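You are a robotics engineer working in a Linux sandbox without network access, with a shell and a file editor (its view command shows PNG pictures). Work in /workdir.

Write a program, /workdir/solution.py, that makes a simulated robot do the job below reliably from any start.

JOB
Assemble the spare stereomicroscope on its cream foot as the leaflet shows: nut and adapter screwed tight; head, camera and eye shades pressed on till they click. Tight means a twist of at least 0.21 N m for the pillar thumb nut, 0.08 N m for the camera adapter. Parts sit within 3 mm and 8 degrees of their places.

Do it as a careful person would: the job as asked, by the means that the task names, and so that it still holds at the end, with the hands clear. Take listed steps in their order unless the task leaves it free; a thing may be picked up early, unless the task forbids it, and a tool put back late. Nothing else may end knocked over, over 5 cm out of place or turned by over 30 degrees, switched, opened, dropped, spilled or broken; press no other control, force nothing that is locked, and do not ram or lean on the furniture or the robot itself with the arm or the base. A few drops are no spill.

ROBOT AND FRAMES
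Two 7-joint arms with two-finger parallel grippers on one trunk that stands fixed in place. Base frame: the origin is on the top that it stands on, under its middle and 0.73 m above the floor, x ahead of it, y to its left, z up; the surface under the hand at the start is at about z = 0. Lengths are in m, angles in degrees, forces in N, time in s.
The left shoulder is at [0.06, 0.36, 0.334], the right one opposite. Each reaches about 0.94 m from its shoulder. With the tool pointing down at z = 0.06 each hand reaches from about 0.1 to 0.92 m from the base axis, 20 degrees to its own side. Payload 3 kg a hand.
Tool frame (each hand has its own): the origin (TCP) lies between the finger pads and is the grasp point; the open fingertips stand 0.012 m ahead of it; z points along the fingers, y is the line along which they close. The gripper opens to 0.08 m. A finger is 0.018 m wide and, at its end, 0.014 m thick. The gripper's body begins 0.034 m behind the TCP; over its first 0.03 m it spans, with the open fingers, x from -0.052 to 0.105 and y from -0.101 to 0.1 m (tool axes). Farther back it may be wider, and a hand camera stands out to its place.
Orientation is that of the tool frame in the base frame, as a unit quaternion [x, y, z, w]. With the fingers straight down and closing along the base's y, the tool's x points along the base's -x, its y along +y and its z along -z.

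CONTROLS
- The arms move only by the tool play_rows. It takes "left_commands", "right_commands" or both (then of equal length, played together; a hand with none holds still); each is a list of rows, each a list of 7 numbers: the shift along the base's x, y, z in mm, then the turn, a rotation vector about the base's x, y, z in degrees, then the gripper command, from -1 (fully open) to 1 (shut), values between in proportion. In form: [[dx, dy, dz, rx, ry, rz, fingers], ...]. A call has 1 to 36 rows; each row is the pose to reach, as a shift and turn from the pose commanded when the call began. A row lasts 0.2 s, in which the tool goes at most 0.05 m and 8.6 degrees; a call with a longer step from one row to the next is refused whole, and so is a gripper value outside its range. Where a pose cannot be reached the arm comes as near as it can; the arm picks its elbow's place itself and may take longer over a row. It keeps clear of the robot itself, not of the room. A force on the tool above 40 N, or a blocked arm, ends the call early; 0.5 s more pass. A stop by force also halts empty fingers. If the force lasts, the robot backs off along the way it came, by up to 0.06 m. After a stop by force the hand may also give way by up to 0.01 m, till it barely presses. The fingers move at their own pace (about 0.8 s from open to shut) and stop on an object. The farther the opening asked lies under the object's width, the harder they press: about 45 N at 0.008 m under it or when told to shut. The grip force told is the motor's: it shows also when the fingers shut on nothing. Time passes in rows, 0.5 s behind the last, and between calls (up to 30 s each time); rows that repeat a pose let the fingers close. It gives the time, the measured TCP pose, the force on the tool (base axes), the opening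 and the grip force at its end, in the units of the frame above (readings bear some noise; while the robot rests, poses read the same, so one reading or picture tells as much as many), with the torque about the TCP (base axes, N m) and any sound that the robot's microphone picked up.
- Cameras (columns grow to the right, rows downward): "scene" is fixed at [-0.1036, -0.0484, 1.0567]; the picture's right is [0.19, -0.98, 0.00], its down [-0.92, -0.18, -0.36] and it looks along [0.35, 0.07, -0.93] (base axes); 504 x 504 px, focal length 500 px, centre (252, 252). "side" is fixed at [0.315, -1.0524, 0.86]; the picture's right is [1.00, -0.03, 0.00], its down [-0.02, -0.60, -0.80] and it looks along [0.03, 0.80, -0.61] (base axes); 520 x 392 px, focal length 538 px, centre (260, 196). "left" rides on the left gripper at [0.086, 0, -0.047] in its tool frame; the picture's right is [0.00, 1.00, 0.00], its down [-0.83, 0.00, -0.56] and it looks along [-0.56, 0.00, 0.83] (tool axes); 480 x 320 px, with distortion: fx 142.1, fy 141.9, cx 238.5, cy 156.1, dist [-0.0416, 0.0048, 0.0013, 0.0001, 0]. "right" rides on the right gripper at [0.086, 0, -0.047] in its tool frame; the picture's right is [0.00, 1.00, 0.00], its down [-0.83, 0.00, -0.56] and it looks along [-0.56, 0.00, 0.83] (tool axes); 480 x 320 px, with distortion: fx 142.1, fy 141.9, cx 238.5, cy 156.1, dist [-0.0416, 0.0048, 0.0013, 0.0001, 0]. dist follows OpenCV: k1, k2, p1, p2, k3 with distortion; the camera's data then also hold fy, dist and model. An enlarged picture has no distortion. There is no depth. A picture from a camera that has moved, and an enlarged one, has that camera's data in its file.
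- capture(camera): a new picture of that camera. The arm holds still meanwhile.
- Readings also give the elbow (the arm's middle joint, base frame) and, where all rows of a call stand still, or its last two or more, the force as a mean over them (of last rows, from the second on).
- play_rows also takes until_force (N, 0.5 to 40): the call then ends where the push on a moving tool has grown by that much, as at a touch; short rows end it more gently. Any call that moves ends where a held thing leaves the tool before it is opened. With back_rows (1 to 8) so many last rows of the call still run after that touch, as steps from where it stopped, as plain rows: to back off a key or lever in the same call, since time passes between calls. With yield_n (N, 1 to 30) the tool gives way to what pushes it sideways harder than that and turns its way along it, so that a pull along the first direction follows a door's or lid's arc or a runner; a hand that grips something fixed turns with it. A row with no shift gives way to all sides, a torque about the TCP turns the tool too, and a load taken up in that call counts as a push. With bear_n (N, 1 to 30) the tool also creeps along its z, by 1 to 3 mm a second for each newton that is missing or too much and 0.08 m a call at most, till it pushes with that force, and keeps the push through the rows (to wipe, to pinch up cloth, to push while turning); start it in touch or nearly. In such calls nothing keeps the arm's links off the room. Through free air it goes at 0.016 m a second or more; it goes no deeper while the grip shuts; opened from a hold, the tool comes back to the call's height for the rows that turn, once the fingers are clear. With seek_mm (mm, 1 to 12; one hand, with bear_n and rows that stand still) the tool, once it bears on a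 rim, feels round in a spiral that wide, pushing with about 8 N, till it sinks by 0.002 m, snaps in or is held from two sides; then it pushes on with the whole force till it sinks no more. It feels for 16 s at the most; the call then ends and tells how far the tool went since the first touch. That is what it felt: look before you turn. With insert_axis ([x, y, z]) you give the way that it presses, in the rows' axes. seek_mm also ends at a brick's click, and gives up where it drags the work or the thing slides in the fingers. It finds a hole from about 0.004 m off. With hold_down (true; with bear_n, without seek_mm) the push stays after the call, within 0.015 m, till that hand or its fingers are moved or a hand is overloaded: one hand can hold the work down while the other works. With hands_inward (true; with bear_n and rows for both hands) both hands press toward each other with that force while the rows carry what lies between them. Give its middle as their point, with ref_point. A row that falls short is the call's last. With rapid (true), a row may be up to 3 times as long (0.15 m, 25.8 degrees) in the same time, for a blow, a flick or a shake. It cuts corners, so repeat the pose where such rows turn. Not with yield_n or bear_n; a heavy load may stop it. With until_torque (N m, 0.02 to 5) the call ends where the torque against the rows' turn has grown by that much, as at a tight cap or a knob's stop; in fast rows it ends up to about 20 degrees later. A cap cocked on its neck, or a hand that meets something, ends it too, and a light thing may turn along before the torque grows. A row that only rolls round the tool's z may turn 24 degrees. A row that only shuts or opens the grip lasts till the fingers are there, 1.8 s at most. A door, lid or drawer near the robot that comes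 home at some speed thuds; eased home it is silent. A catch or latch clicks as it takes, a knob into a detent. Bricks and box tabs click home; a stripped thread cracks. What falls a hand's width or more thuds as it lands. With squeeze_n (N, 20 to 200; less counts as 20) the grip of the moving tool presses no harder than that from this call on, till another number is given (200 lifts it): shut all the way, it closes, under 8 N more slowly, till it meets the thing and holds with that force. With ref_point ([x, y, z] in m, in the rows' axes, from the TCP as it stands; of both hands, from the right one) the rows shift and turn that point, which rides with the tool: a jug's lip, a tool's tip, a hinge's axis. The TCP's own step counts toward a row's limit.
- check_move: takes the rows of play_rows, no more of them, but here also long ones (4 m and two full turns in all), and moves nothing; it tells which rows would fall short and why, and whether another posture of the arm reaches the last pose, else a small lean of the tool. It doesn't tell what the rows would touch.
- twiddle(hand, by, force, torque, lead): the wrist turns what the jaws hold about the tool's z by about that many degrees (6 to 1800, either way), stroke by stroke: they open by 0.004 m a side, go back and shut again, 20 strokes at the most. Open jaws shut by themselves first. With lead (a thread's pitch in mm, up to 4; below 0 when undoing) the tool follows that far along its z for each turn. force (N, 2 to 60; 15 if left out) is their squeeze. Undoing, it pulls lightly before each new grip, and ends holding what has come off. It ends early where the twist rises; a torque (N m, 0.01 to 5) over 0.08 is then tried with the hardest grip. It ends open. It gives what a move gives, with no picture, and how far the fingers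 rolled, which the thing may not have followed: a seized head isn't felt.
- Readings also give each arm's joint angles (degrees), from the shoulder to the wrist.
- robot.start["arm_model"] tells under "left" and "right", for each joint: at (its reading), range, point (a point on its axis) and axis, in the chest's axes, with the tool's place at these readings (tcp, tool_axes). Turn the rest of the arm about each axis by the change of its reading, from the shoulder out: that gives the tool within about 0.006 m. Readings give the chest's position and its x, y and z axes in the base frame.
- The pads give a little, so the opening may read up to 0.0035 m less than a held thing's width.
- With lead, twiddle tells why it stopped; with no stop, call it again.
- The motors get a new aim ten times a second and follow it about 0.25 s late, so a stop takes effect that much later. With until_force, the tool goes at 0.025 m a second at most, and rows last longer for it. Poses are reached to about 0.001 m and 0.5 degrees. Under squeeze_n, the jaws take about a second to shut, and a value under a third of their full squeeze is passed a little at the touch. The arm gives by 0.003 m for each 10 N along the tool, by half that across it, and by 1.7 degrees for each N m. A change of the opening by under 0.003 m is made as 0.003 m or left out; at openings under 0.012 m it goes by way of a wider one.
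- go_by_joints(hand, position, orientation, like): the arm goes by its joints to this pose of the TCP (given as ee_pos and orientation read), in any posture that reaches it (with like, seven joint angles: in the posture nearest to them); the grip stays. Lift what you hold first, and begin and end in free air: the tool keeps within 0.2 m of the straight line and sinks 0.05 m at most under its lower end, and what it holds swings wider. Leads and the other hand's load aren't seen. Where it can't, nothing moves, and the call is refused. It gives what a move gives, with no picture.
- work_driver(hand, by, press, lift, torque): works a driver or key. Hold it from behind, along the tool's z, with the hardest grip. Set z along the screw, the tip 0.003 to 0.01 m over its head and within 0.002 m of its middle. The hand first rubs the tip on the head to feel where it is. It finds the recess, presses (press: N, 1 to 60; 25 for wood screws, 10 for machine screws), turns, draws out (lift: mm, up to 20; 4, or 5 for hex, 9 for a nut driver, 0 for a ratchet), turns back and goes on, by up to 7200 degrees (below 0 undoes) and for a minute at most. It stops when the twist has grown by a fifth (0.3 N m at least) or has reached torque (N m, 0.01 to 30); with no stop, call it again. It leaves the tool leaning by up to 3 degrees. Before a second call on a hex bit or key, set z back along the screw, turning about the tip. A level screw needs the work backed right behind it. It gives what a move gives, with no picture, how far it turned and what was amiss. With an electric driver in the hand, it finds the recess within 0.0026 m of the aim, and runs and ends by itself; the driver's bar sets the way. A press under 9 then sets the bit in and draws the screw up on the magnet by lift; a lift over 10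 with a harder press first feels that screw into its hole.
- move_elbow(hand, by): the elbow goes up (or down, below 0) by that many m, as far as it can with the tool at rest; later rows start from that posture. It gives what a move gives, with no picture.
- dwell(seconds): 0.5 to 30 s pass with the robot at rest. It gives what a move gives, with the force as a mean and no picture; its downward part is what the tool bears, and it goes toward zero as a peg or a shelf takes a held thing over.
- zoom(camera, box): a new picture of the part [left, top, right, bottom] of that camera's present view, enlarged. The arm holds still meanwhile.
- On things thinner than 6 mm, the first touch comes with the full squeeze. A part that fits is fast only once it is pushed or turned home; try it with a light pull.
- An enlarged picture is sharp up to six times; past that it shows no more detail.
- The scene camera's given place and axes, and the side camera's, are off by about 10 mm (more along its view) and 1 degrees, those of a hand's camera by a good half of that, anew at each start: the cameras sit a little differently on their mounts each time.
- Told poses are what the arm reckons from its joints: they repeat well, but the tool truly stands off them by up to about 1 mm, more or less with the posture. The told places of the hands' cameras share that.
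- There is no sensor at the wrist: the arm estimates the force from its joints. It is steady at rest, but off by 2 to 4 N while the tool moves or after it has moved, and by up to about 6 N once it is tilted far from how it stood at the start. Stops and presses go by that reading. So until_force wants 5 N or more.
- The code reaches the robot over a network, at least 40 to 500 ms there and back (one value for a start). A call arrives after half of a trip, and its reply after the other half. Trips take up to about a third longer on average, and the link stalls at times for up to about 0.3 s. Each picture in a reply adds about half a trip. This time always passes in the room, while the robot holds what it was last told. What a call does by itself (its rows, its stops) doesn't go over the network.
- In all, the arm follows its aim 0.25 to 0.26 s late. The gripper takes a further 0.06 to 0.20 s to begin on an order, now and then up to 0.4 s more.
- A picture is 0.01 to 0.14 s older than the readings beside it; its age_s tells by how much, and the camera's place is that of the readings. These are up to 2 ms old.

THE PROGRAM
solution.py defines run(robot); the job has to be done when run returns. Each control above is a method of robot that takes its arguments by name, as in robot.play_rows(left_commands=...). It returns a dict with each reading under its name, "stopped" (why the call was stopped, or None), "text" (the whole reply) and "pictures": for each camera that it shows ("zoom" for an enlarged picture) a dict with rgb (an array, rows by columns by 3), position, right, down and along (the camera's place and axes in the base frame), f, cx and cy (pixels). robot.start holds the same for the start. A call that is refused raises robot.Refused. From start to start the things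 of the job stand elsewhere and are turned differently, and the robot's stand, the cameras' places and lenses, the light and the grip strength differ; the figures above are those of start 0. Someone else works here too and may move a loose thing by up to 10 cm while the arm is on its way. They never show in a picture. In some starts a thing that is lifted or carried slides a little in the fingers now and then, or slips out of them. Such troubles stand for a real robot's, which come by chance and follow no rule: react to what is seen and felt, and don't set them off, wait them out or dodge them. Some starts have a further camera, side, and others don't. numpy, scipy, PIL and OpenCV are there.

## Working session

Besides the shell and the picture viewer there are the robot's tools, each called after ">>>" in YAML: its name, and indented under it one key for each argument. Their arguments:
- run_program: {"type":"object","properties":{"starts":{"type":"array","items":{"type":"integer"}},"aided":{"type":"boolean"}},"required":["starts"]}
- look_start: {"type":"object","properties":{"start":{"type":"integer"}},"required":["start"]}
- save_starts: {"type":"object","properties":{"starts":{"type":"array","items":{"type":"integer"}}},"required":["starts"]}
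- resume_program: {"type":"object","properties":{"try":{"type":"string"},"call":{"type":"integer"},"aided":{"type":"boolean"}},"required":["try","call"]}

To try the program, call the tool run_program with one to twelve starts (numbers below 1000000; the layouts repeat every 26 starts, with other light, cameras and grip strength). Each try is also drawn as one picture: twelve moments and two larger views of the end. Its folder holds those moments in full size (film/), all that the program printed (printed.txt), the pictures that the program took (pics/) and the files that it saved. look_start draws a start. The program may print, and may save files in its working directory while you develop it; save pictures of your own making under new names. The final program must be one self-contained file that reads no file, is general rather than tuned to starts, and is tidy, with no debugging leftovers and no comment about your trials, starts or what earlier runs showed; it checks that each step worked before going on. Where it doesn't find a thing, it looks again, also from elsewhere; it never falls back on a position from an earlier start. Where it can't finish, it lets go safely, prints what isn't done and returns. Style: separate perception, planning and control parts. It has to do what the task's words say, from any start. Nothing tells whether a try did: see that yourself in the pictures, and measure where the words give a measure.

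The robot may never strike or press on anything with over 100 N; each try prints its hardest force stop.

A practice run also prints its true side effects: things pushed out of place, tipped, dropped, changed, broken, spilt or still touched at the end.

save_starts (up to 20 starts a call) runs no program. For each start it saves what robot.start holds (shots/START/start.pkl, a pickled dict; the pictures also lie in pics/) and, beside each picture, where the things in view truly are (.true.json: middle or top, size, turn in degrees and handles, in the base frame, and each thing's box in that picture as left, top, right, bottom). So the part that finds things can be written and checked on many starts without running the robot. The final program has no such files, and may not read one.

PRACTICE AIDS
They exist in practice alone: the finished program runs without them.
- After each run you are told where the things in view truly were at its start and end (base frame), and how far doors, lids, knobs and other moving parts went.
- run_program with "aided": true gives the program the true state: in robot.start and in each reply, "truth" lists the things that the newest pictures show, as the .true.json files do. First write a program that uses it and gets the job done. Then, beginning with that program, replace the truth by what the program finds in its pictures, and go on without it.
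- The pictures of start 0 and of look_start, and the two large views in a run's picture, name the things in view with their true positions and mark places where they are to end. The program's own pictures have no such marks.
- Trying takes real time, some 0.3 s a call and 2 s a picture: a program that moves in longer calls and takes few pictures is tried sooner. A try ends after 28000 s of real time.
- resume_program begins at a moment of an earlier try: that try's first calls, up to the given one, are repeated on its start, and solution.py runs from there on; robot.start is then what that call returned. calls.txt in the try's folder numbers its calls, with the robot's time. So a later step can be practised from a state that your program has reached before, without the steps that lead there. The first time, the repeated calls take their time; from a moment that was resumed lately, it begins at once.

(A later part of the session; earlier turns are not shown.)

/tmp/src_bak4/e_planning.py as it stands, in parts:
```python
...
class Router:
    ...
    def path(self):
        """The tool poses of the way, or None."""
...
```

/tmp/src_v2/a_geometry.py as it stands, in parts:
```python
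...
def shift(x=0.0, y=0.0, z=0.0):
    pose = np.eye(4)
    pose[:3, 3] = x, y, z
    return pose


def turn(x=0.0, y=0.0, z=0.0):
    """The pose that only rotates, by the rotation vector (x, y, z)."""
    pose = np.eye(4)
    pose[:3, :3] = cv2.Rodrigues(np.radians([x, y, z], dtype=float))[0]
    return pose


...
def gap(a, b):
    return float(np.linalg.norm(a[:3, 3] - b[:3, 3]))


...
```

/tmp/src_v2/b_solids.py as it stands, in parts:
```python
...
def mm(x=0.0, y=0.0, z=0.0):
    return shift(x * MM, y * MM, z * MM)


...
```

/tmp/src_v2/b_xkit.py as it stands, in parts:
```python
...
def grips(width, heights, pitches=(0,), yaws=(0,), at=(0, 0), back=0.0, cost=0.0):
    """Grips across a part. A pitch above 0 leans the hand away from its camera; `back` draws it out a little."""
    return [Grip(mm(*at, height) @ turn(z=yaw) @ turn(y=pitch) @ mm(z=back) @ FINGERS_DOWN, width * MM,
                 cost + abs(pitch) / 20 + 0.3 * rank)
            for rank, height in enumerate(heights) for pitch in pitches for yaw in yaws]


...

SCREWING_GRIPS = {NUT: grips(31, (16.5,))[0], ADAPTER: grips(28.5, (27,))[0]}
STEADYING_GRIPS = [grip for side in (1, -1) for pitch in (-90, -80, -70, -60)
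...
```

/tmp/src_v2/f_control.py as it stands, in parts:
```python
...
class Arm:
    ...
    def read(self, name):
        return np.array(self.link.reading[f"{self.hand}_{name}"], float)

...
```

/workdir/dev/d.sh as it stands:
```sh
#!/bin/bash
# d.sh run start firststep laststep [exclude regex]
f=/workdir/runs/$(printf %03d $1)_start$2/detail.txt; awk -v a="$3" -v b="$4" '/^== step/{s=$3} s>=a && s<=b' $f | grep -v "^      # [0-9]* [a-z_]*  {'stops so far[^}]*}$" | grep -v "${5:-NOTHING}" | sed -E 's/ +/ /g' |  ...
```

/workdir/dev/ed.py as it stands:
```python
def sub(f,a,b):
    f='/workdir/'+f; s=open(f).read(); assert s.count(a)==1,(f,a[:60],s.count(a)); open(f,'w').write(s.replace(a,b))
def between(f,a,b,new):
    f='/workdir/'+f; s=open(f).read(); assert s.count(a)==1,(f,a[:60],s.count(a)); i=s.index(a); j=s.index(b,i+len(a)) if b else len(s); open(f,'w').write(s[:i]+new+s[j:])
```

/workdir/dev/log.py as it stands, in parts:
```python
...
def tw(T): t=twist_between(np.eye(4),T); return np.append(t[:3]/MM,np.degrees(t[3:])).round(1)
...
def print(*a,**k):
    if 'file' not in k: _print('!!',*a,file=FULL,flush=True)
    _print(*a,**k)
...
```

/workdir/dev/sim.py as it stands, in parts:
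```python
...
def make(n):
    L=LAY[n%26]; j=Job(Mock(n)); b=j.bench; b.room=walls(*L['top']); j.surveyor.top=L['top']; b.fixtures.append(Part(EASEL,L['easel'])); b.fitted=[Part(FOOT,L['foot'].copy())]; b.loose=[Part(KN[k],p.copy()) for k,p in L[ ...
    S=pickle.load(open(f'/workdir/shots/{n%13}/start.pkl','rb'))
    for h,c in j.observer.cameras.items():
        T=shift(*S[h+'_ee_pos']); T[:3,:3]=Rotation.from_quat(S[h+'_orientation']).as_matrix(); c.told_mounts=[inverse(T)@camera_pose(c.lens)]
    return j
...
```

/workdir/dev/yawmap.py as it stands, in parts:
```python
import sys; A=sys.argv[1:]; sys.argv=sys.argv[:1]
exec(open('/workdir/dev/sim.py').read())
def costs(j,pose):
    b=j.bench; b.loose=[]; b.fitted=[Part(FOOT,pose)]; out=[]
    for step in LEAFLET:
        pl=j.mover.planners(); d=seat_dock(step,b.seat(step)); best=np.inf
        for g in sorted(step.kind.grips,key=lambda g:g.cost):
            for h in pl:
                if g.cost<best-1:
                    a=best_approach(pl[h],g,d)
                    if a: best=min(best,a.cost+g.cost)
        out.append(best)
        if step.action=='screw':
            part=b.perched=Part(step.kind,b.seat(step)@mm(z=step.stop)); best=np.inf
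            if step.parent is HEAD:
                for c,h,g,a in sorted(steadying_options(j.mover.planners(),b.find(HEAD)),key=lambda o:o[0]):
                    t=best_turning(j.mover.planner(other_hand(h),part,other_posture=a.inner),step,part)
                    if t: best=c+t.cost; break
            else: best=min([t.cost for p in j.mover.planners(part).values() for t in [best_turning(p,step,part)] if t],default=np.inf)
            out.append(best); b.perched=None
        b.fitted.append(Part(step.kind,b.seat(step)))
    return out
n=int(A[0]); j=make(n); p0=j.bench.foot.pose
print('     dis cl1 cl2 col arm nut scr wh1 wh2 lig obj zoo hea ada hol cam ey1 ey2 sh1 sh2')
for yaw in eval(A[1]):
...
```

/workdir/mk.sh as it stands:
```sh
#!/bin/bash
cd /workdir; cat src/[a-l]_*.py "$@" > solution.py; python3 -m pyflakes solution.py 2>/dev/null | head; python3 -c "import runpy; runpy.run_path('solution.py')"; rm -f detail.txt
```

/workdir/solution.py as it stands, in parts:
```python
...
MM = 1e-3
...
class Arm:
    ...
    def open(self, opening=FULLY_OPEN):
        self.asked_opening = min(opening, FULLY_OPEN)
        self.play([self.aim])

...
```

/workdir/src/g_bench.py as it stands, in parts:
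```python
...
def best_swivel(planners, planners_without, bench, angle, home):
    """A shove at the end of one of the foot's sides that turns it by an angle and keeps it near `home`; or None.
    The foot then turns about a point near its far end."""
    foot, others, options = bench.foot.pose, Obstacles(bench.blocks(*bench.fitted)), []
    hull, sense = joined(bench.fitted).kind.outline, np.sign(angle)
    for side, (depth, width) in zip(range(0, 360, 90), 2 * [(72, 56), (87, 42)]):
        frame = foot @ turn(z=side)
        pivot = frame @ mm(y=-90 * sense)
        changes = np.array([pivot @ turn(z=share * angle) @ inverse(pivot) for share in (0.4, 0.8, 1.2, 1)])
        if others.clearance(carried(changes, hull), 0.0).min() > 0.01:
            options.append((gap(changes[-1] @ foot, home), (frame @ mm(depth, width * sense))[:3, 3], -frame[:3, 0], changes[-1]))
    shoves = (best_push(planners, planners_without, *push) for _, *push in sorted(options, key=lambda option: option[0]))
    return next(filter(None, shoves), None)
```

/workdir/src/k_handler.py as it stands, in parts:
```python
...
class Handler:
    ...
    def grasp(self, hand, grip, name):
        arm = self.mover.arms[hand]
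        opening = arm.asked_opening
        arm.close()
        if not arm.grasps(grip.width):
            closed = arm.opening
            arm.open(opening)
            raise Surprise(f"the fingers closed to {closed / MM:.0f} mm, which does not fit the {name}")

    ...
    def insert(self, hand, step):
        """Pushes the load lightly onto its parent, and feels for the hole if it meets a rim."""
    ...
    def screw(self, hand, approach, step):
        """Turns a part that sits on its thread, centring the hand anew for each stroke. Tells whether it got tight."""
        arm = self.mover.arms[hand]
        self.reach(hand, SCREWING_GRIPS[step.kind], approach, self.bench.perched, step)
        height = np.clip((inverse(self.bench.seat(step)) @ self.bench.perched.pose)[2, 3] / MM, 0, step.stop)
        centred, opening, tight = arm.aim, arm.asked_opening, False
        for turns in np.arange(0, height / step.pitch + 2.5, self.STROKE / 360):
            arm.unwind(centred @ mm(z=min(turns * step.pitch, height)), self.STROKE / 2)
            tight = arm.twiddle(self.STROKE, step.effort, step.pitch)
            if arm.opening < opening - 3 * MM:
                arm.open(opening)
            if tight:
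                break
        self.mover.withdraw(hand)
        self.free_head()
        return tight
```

```bash
cd /workdir && export OMP_NUM_THREADS=1 OPENBLAS_NUM_THREADS=1 && python3 - <<'E'
import sys; sys.path.insert(0,'dev')
from ed import *
sub('src/k_handler.py','''            if arm.opening < opening - 3 * MM:
                arm.open(opening)
''','''            arm.open(opening)
''')
sub('src/b_xkit.py',"ADAPTER: grips(28.5, (27,))[0]}","ADAPTER: grips(28.5, (29,))[0]}")
E
./mk.sh dev/log.py; python3 dev/sim.py 20 | cut -c1-250; awk 'length>124' solution.py | head -5 | cut -c1-80; cat src/[a-l]_*.py | awk 'length>124' | wc -l
```

```text
20 SHOVEr0 SHOVEr0 SHOVEr1 SHOVEr1 stageL1 stageR1 stageR5r stageR7 stop L5 focusL1 pillaL7 focusL1 focusL3 lightL1 zoom L1 zoom R2 binocR8r binocR0 camerR6 HOLDL1/38/90 camerL1 eyepiL0 eyepiL0 eye sL0 eye sL2 resets 75 rows 2712 61 s
            options.append((gap(changes[-1] @ foot, home), (frame @ mm(depth, wi
    LOG.append(dict(tag=f'{len(LOG)}',jpg=cv2.imencode('.png',picture['rgb'])[1]
        say(f'    v{views[-1].id}',who,part.kind.name,tw(inverse(fr)@f.pose@inve
    ex={k:v for k,v in r.items() if k not in std and not any(k.endswith(e) for e
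    if load and CUR[0] and j.mover.exits[arm.hand] is not None: return tw(invers
1
```

View /workdir/runs/063_start20/film.png

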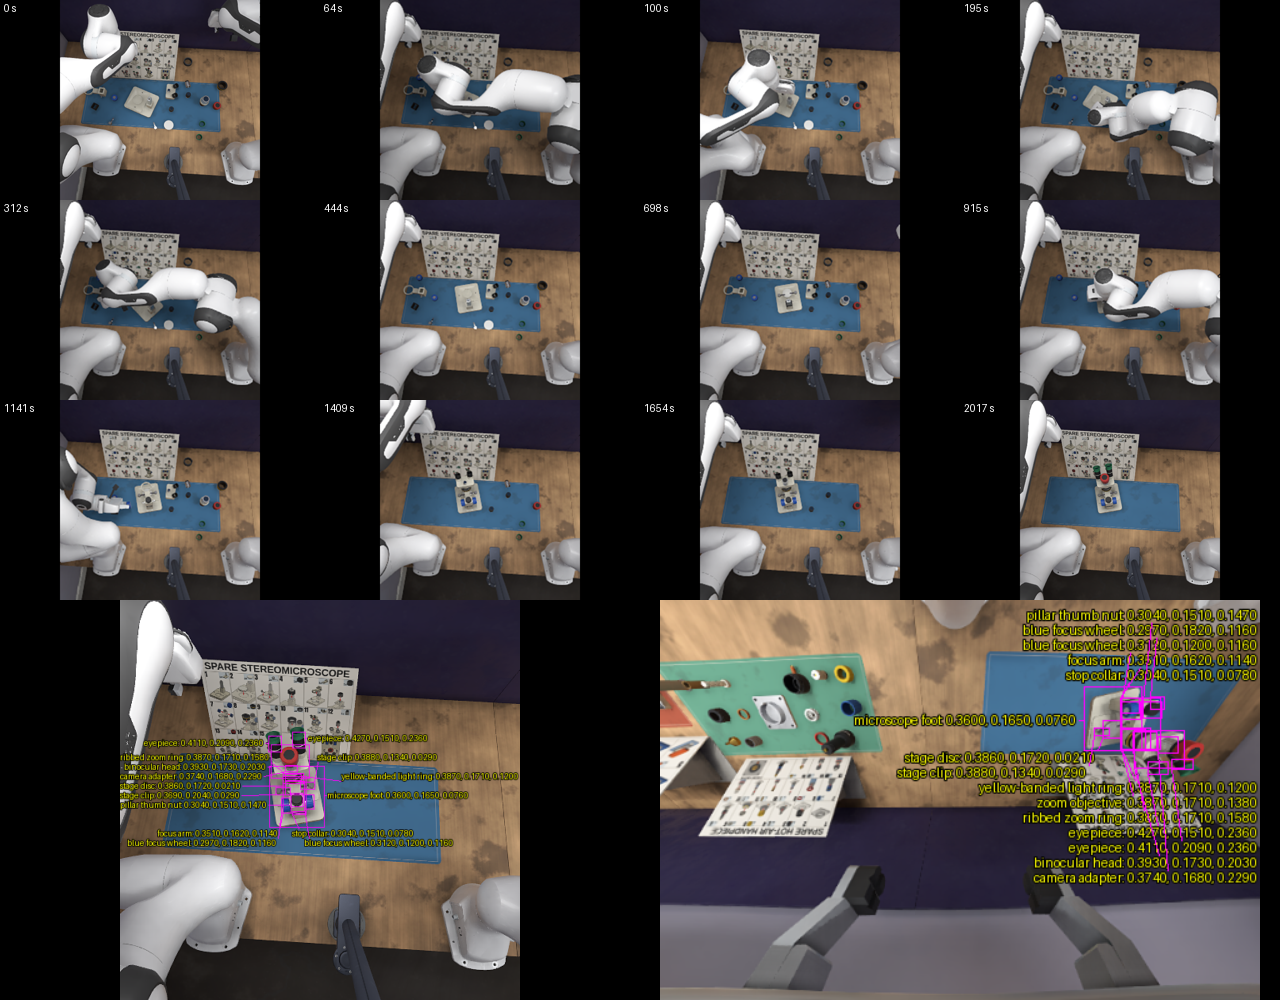

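```bash
cd /workdir && export OMP_NUM_THREADS=1 OPENBLAS_NUM_THREADS=1 && python3 - <<'E'
import sys; sys.path.insert(0,'dev')
from ed import *
sub('src/g_bench.py','''            options.append((gap(changes[-1] @ foot, home), (frame @ mm(depth, width * sense))[:3, 3], -frame[:3, 0], changes[-1]))
''','''            contact = (frame @ mm(depth, width * sense))[:3, 3]
            options.append((gap(changes[-1] @ foot, home), contact, -frame[:3, 0], changes[-1]))
''')
E
for r in runs/04[5-9]_* runs/05[0-7]_* runs/063_*; do [ -f $r/detail.txt ] && grep "ON SEAT stage clip" $r/detail.txt | awk '{printf "%s ", $NF}' | tr -d ']'; done; echo; W=190 dev/d.sh 63 20 1 2 | grep -E "pick|LOAD|feel|ON SEAT|!!|set down" | cut -c1-170
```

```text
 0.9 -0.5 0.4 0.9 0.4   14.2 14.7 15.6 -0.7 -0.4 -0.6 0.5 -0.7 -0.7 -0.3 0.1 -0.4 0.1 0.3 1.1 0.1 0.5 0.7 -0.8 -0.1 0.7 0.8 -1.4 -0.1 0.1 -0.1 -0.9 1.4 -0.4 0.2 -0.5  -9.9 -9.3 -8.2  0.3  -0.4 0.1 0.1  
 pick right [192. 112. 9.] up 1.00 grip [ 0. 0. 16.5 23.5 -0. -178.5] cost 1.1 0.3 0.0 [ 62. 11. 12. 144. -42. 21. -89.] [ 65. 41. -0. 91. -11. 60. -33.]
 feel 370 8 free [-0.3 0.3 -1.2 -0.1 -0. 0.1] [-1.6 0.7 0.3]
 LOAD 49 stage clip [ 0.4 -0.5 0.4 0. -0.2 0.1] truth-est [-0.4 1. -1.1]
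 LOAD 51 stage clip [ 0.8 -0.5 0.2 0.1 0.1 0.1] truth-est [-0.8 1.2 -0.8]
 feel 382 7 HALT [-0. 0.2 -0.4 -0.3 0.1 -0.2] [0. 0.3 0.2]
 feel 383 7 HALT [-0.3 0.3 -0.4 0.3 -0. -0.1] [0.5 0.6 0. ]
 ON SEAT stage clip [-0.1 -0.2 0.4 -0. 0.4 0.1]
 pick right [204. 367. 9.] up 1.00 grip [ 0. 0. 16.5 0. 51. 0. ] cost 4.9 2.3 0.1 [64. 53. 8. 78. 53. 61. 61.] [ -1. 10. -4. 145. -4. 75. -3.]
 feel 392 8 free [-0.3 0.1 0.3 -0.1 0. 0.1] [0.2 0.9 2.5]
 set down right [ 326.1 -400. 0. 0. 0. 0. ]
 LOAD 56 stage clip [-4.3 -0.5 2.9 0. 2.5 -0.1] truth-est [ 1. 1.5 -1.5]
 feel 401 6 HALT [-488.3 192.7 -20.5 0. -0.3 -104.6] [0.5 0.8 2.1]
 feel 402 6 HALT [-488.3 192.8 -20.6 0. -0.3 -104.6] [0.8 0.9 1.7]
 pick right [ 340. -400. 9.] up 1.00 grip [ 0. 0. 21. 9.8 12.8 -74.5] cost 5.5 3.8 0.0 [-35. -14. 21. 171. 33. 35. 31.] [ 55. 30. -1. 108. 8. 56. 19.]
 feel 413 8 free [-0.2 0.8 0.3 -0.1 -0. 0.3] [-0.5 -0.1 0.1]
 LOAD 59 stage clip [ 1.1 -0.2 0.7 -0.1 0.5 0.1] truth-est [-2. 1. -0.1]
 LOAD 61 stage clip [ 1.1 -0.2 0.8 -0.1 0.4 0.1] truth-est [-1.6 0.4 0.5]
 feel 429 7 HALT [ 0.7 -0.3 1.5 0.2 -0.2 -0.1] [-1.3 -0.5 0.6]
 feel 430 7 HALT [ 0.6 -0.3 1.4 -0.2 -0. -0.1] [-1. -0.1 0.9]
 ON SEAT stage clip [ 0.5 0.3 -0.2 0.2 0.2 -5. ]
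```

```bash
cd /workdir && ./mk.sh && cp solution.py /tmp/final_v3.py && awk 'length>124' solution.py | wc -l; wc -l solution.py
```

```text
0
2875 solution.py
```

>>> run_program:
  starts: [21,22,23,24,25]

```text
start 21: the program ran to its end; ended at 1205 s after 616 calls; force stops 0; side effects: none; picture: runs/066_start21/film.png
truly, at the start (base frame, m): microscope foot middle [0.34, -0.06, 0.076], turned -90.0 degrees; stage disc middle [0.188, 0.367, 0.005], turned 108.0 degrees; stage clip middle [0.271, 0.188, 0.009], turned 11.0 degrees; stage clip middle [0.205, 0.268, 0.009], turned -27.0 degrees; stop collar middle [0.384, 0.197, 0.012], turned -133.0 degrees; focus arm middle [0.435, 0.326, 0.024], turned 17.0 degrees; blue focus wheel middle [0.28, 0.076, 0.01], turned 64.0 degrees; blue focus wheel middle [0.125, 0.056, 0.01], turned 103.0 degrees; yellow-banded light ring middle [0.137, -0.053, 0.018], turned -50.0 degrees; zoom objective middle [0.235, -0.23, 0.044], turned -87.0 degrees; ribbed zoom ring middle [0.152, -0.469, 0.01], turned 87.0 degrees; eyepiece middle [0.483, -0.349, 0.025], turned -52.0 degrees; eyepiece middle [0.361, -0.493, 0.025], turned -128.0 degrees; pillar thumb nut middle [0.341, 0.094, 0.01], turned -175.0 degrees; binocular head middle [0.348, -0.223, 0.035], turned -48.0 degrees; camera adapter middle [0.154, -0.261, 0.015], turned -151.0 degrees
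truly, at the end (base frame, m): microscope foot middle [0.273, -0.05, 0.076], turned -88.0 degrees; stage disc middle [0.245, -0.052, 0.021], turned -150.0 degrees; stage clip middle [0.255, -0.087, 0.029], turned 92.0 degrees; stage clip middle [0.252, -0.014, 0.029], turned -89.0 degrees; stop collar middle [0.33, -0.048, 0.078], turned -88.0 degrees; focus arm middle [0.282, -0.049, 0.114], turned -88.0 degrees; blue focus wheel middle [0.331, -0.081, 0.116], turned 2.0 degrees; blue focus wheel middle [0.328, -0.016, 0.116], turned 2.0 degrees; yellow-banded light ring middle [0.245, -0.051, 0.12], turned 133.0 degrees; zoom objective middle [0.245, -0.051, 0.138], turned -42.0 degrees; ribbed zoom ring middle [0.245, -0.051, 0.158], turned -108.0 degrees; eyepiece middle [0.483, -0.349, 0.025], turned -52.0 degrees; eyepiece middle [0.361, -0.493, 0.025], turned -128.0 degrees; pillar thumb nut middle [0.33, -0.048, 0.147], turned 138.0 degrees; binocular head middle [0.238, -0.051, 0.203], turned -89.0 degrees; camera adapter middle [0.258, -0.051, 0.232], turned -13.0 degrees
camera adapter: no hand can steady the head
camera adapter: no hand can steady the head
camera adapter: no hand can steady the head
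camera adapter: no hand can steady the head
camera adapter: no hand can steady the head
camera adapter: no hand can steady the head
camera adapter: no hand can steady the head
camera adapter: no hand can steady the head
camera adapter: no hand can steady the head
camera adapter: no hand can steady the head
camera adapter: no hand can steady the head
camera adapter: no hand can steady the head
Stopped: the camera adapter could not be fitted. Not fitted: camera adapter, camera, eyepiece, eyepiece, eye shade, eye shade.

start 22: the program ran to its end; ended at 1469 s after 829 calls; force stops 0; side effects: none; picture: runs/066_start22/film.png
truly, at the start (base frame, m): microscope foot middle [0.36, -0.049, 0.076], turned -90.0 degrees; stage disc middle [0.314, 0.099, 0.005], turned 108.0 degrees; stage clip middle [0.19, 0.108, 0.009], turned -55.0 degrees; stage clip middle [0.244, 0.089, 0.009], turned -65.0 degrees; stop collar middle [0.235, 0.224, 0.012], turned -138.0 degrees; focus arm middle [0.463, 0.279, 0.024], turned -146.0 degrees; blue focus wheel middle [0.255, 0.287, 0.01], turned 92.0 degrees; blue focus wheel middle [0.069, 0.151, 0.01], turned -90.0 degrees; yellow-banded light ring middle [0.144, -0.128, 0.018], turned 127.0 degrees; zoom objective middle [0.355, -0.507, 0.044], turned -82.0 degrees; ribbed zoom ring middle [0.246, -0.464, 0.01], turned 143.0 degrees; eyepiece middle [0.4, 0.121, 0.025], turned -118.0 degrees; eyepiece middle [0.393, -0.24, 0.025], turned -32.0 degrees; pillar thumb nut middle [0.335, 0.23, 0.01], turned 166.0 degrees; binocular head middle [0.284, -0.229, 0.035], turned -58.0 degrees; camera adapter middle [0.563, -0.454, 0.015], turned 7.0 degrees
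truly, at the end (base frame, m): microscope foot middle [0.36, -0.049, 0.076], turned -90.0 degrees; stage disc middle [0.332, -0.049, 0.021], turned 109.0 degrees; stage clip middle [0.341, -0.013, 0.029], turned -90.0 degrees; stage clip middle [0.34, -0.085, 0.029], turned 90.0 degrees; stop collar middle [0.417, -0.049, 0.078], turned 91.0 degrees; focus arm middle [0.368, -0.05, 0.114], turned -89.0 degrees; blue focus wheel middle [0.417, -0.081, 0.116], turned -179.0 degrees; blue focus wheel middle [0.416, -0.017, 0.116], turned -179.0 degrees; yellow-banded light ring middle [0.333, -0.05, 0.12], turned 176.0 degrees; zoom objective middle [0.332, -0.05, 0.138], turned 156.0 degrees; ribbed zoom ring middle [0.332, -0.049, 0.158], turned 25.0 degrees; eyepiece middle [0.299, -0.079, 0.236], turned 118.0 degrees; eyepiece middle [0.299, -0.019, 0.236], turned 31.0 degrees; pillar thumb nut middle [0.417, -0.049, 0.147], turned 38.0 degrees; binocular head middle [0.326, -0.05, 0.203], turned -90.0 degrees; camera adapter middle [0.345, -0.05, 0.229], turned -164.0 degrees
zoom ring: the zoom ring is not where it was
The microscope is assembled.

start 23: the program ran to its end; ended at 1708 s after 806 calls; force stops 0; side effects: none; picture: runs/066_start23/film.png
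truly, at the start (base frame, m): microscope foot middle [0.327, -0.013, 0.076], turned -88.0 degrees; stage disc middle [0.102, 0.063, 0.005], turned -78.0 degrees; stage clip middle [0.437, 0.196, 0.009], turned 80.0 degrees; stage clip middle [0.251, 0.278, 0.009], turned 67.0 degrees; stop collar middle [0.327, 0.285, 0.012], turned 162.0 degrees; focus arm middle [0.317, 0.167, 0.024], turned -2.0 degrees; blue focus wheel middle [0.187, 0.142, 0.01], turned -33.0 degrees; blue focus wheel middle [0.277, 0.415, 0.01], turned -87.0 degrees; yellow-banded light ring middle [0.138, -0.047, 0.018], turned -103.0 degrees; zoom objective middle [0.33, -0.2, 0.044], turned -145.0 degrees; ribbed zoom ring middle [0.319, -0.338, 0.01], turned -154.0 degrees; eyepiece middle [0.21, -0.352, 0.025], turned 98.0 degrees; eyepiece middle [0.446, -0.095, 0.025], turned -179.0 degrees; pillar thumb nut middle [0.476, 0.397, 0.01], turned 142.0 degrees; binocular head middle [0.448, -0.312, 0.035], turned -66.0 degrees; camera adapter middle [0.419, -0.215, 0.015], turned -89.0 degrees
truly, at the end (base frame, m): microscope foot middle [0.328, -0.012, 0.076], turned -87.0 degrees; stage disc middle [0.3, -0.013, 0.021], turned 60.0 degrees; stage clip middle [0.31, -0.049, 0.029], turned 93.0 degrees; stage clip middle [0.306, 0.023, 0.029], turned -88.0 degrees; stop collar middle [0.384, -0.01, 0.078], turned 94.0 degrees; focus arm middle [0.336, -0.012, 0.114], turned -87.0 degrees; blue focus wheel middle [0.383, 0.023, 0.116], turned 3.0 degrees; blue focus wheel middle [0.386, -0.042, 0.116], turned 3.0 degrees; yellow-banded light ring middle [0.3, -0.014, 0.12], turned 38.0 degrees; zoom objective middle [0.3, -0.014, 0.138], turned 127.0 degrees; ribbed zoom ring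 middle [0.3, -0.015, 0.158], turned 148.0 degrees; eyepiece middle [0.266, 0.015, 0.236], turned 173.0 degrees; eyepiece middle [0.268, -0.045, 0.236], turned 92.0 degrees; pillar thumb nut middle [0.384, -0.01, 0.147], turned -11.0 degrees; binocular head middle [0.294, -0.014, 0.203], turned -88.0 degrees; camera adapter middle [0.313, -0.013, 0.229], turned -147.0 degrees
eye shade: the right arm was held up: stopped in row 12 (right hand): the held thing left the tool; the commanded pose is now the measured one
The microscope is assembled.

start 24: the program ran to its end; ended at 1805 s after 789 calls; force stops 0; side effects: none; picture: runs/066_start24/film.png
truly, at the start (base frame, m): microscope foot middle [0.337, 0.09, 0.076], turned -93.0 degrees; stage disc middle [0.234, 0.226, 0.005], turned -63.0 degrees; stage clip middle [0.198, 0.363, 0.009], turned 106.0 degrees; stage clip middle [0.517, 0.536, 0.009], turned 134.0 degrees; stop collar middle [0.129, 0.21, 0.012], turned -73.0 degrees; focus arm middle [0.329, 0.334, 0.024], turned -84.0 degrees; blue focus wheel middle [0.457, 0.43, 0.01], turned 86.0 degrees; blue focus wheel middle [0.314, 0.418, 0.01], turned 156.0 degrees; yellow-banded light ring middle [0.144, 0.001, 0.018], turned 40.0 degrees; zoom objective middle [0.308, -0.356, 0.044], turned 145.0 degrees; ribbed zoom ring middle [0.249, -0.106, 0.01], turned 116.0 degrees; eyepiece middle [0.381, -0.239, 0.025], turned 50.0 degrees; eyepiece middle [0.173, 0.116, 0.025], turned -88.0 degrees; pillar thumb nut middle [0.36, 0.233, 0.01], turned -136.0 degrees; binocular head middle [0.363, -0.063, 0.035], turned -157.0 degrees; camera adapter middle [0.156, -0.106, 0.015], turned -161.0 degrees
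truly, at the end (base frame, m): microscope foot middle [0.338, 0.09, 0.076], turned -92.0 degrees; stage disc middle [0.311, 0.091, 0.021], turned -125.0 degrees; stage clip middle [0.32, 0.127, 0.029], turned -92.0 degrees; stage clip middle [0.317, 0.055, 0.029], turned 89.0 degrees; stop collar middle [0.395, 0.088, 0.078], turned -93.0 degrees; focus arm middle [0.347, 0.09, 0.114], turned -93.0 degrees; blue focus wheel middle [0.393, 0.056, 0.116], turned -3.0 degrees; blue focus wheel middle [0.396, 0.12, 0.116], turned 177.0 degrees; yellow-banded light ring middle [0.312, 0.092, 0.12], turned -140.0 degrees; zoom objective middle [0.312, 0.093, 0.138], turned 54.0 degrees; ribbed zoom ring middle [0.312, 0.093, 0.158], turned -4.0 degrees; eyepiece middle [0.279, 0.123, 0.236], turned 120.0 degrees; eyepiece middle [0.277, 0.063, 0.236], turned -90.0 degrees; pillar thumb nut middle [0.395, 0.088, 0.147], turned 66.0 degrees; binocular head middle [0.305, 0.093, 0.203], turned -91.0 degrees; camera adapter middle [0.325, 0.092, 0.229], turned -166.0 degrees
The microscope is assembled.

start 25: the program ran to its end; ended at 1938 s after 948 calls; force stops 0; side effects: none; picture: runs/066_start25/film.png
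truly, at the start (base frame, m): microscope foot middle [0.34, 0.14, 0.076], turned -90.0 degrees; stage disc middle [0.155, 0.206, 0.005], turned -82.0 degrees; stage clip middle [0.333, 0.484, 0.009], turned 112.0 degrees; stage clip middle [0.241, 0.26, 0.009], turned -127.0 degrees; stop collar middle [0.315, 0.283, 0.012], turned 96.0 degrees; focus arm middle [0.378, 0.401, 0.024], turned -94.0 degrees; blue focus wheel middle [0.397, 0.273, 0.01], turned 105.0 degrees; blue focus wheel middle [0.184, 0.421, 0.01], turned -121.0 degrees; yellow-banded light ring middle [0.179, -0.094, 0.018], turned 169.0 degrees; zoom objective middle [0.484, -0.297, 0.044], turned 37.0 degrees; ribbed zoom ring middle [0.098, -0.185, 0.01], turned 132.0 degrees; eyepiece middle [0.302, -0.051, 0.025], turned 136.0 degrees; eyepiece middle [0.396, -0.027, 0.025], turned 83.0 degrees; pillar thumb nut middle [0.323, 0.553, 0.01], turned 1.0 degrees; binocular head middle [0.362, -0.142, 0.035], turned 38.0 degrees; camera adapter middle [0.307, 0.02, 0.015], turned -85.0 degrees
truly, at the end (base frame, m): microscope foot middle [0.34, 0.14, 0.076], turned -90.0 degrees; stage disc middle [0.314, 0.14, 0.021], turned -156.0 degrees; stage clip middle [0.321, 0.176, 0.029], turned -90.0 degrees; stage clip middle [0.321, 0.104, 0.029], turned 89.0 degrees; stop collar middle [0.397, 0.14, 0.078], turned 91.0 degrees; focus arm middle [0.349, 0.14, 0.114], turned -90.0 degrees; blue focus wheel middle [0.397, 0.107, 0.116], turned -180.0 degrees; blue focus wheel middle [0.397, 0.172, 0.116], turned -180.0 degrees; yellow-banded light ring middle [0.313, 0.14, 0.12], turned 120.0 degrees; zoom objective middle [0.313, 0.14, 0.138], turned 143.0 degrees; ribbed zoom ring middle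 [0.313, 0.14, 0.158], turned 87.0 degrees; eyepiece middle [0.28, 0.17, 0.236], turned 132.0 degrees; eyepiece middle [0.28, 0.11, 0.236], turned 42.0 degrees; pillar thumb nut middle [0.397, 0.14, 0.147], turned -38.0 degrees; binocular head middle [0.306, 0.14, 0.203], turned -90.0 degrees; camera adapter middle [0.326, 0.14, 0.229], turned -139.0 degrees
stage clip: the stage clip sits 0 mm high and 6 degrees off
pillar thumb nut: the pillar thumb nut is not where it was
zoom objective: the zoom objective is not where it was
The microscope is assembled.
```

```bash
cd /workdir && export OMP_NUM_THREADS=1 OPENBLAS_NUM_THREADS=1 && cat > dev/posmap.py <<'E'
import sys; A=sys.argv[1:]; sys.argv=sys.argv[:1]
exec(open('/workdir/dev/sim.py').read())
src=open('/workdir/dev/yawmap.py').read(); exec(src[src.index('def costs'):src.index('n=int')])
names='dis cl1 cl2 col arm nut scr wh1 wh2 lig obj zoo hea ada hol cam ey1 ey2 sh1 sh2'.split()
yaw=int(A[0]); XS=(.2,.23,.26,.29,.32,.35,.38,.41,.44)
print('yaw',yaw,*['%8.2f'%x for x in XS])
for y,n in ((-.18,9),(-.12,9),(-.06,11),(0,1),(.08,0),(.15,2),(.22,20),(.29,14)):
    j=make(n); row=[]
    for x in XS:
        c=np.array(costs(j,shift(x,y)@turn(z=yaw))); k=c.argmax()
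        row.append('%8s'%(('%.0f'%c[k] if c[k]<99 else 'X%d'%np.isinf(c).sum())+names[k]))
    print('%6.2f'%y,*row,'easel',tw(j.bench.fixtures[1].pose)[[0,1,5]],flush=True)
E
(timeout 570 python3 dev/posmap.py -90 > /tmp/a.txt & timeout 570 python3 dev/posmap.py 90 > /tmp/b.txt; wait); cat /tmp/a.txt /tmp/b.txt
```

```text
yaw -90     0.20     0.23     0.26     0.29     0.32     0.35     0.38     0.41     0.44
 -0.18    X3cl1    X1hol     8hol     6ey1     4hol     3col     3col     3col     4wh1 easel [499.8 -92.4   2.6]
 -0.12    10hol     7hol     5hol     3hol     3col     3col     3col     3col     3wh2 easel [499.8 -92.4   2.6]
 -0.06    X1hol    X1hol    X1hol     4hol     3col     3col     3col     3col    X1scr easel [494.9 -40.2   1. ]
  0.00    X1hol    X1hol    X1hol    X1hol     5hol     3col     3col     3col     4wh1 easel [512.3  -6.7  -6.6]
  0.08    X1hol     9hol     6hol     3hol     3col     3col     3col     3col     3col easel [514.9  61.9  -4.7]
  0.15    12hol     8hol     6hol     4hol     3col     3col     3col     3ada     3col easel [508.2 164.3   1.2]
  0.22    X5cl2    X5cl2    X2hol    X1ey2     5sh2     3col     3col     3ada    X3scr easel [484.2 221.1  -0.3]
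  0.29    X9dis    X7cl2    X5cl2    X3hol    X1hea     6hea     3ey2     3ada    X3scr easel [471.7 256.7  -1.1]
yaw 90     0.20     0.23     0.26     0.29     0.32     0.35     0.38     0.41     0.44
 -0.18    X3scr    X2scr    X1scr     4ada     3ada     3ada     3ada     3col     3col easel [499.8 -92.4   2.6]
 -0.12    X2scr    X1wh2     5wh2     4ada     4ada     4ada     3ada     3ada     3ada easel [499.8 -92.4   2.6]
 -0.06    X2wh2     6wh2     4wh2     4ada     3ada     4ada     3ada     3ada     4dis easel [494.9 -40.2   1. ]
  0.00    X1hol    X1hol     6hol     4ada     3ada     3ada     3ada     3ada     3ada easel [512.3  -6.7  -6.6]
  0.08    X1wh1     7wh1     5wh1     4ada     4ada     4ada     4ada     3ada     3ada easel [514.9  61.9  -4.7]
  0.15    X2scr    X2scr     5wh1     4ada     4ada     4ada     3ada     3ada     3col easel [508.2 164.3   1.2]
  0.22    X4scr    X3scr    X1scr    X1scr     3col     3col     3col     3col    X1dis easel [484.2 221.1  -0.3]
  0.29    X6col    X4col    X1scr    X1scr     4ada     3col     3col     3col    X2dis easel [471.7 256.7  -1.1]
```

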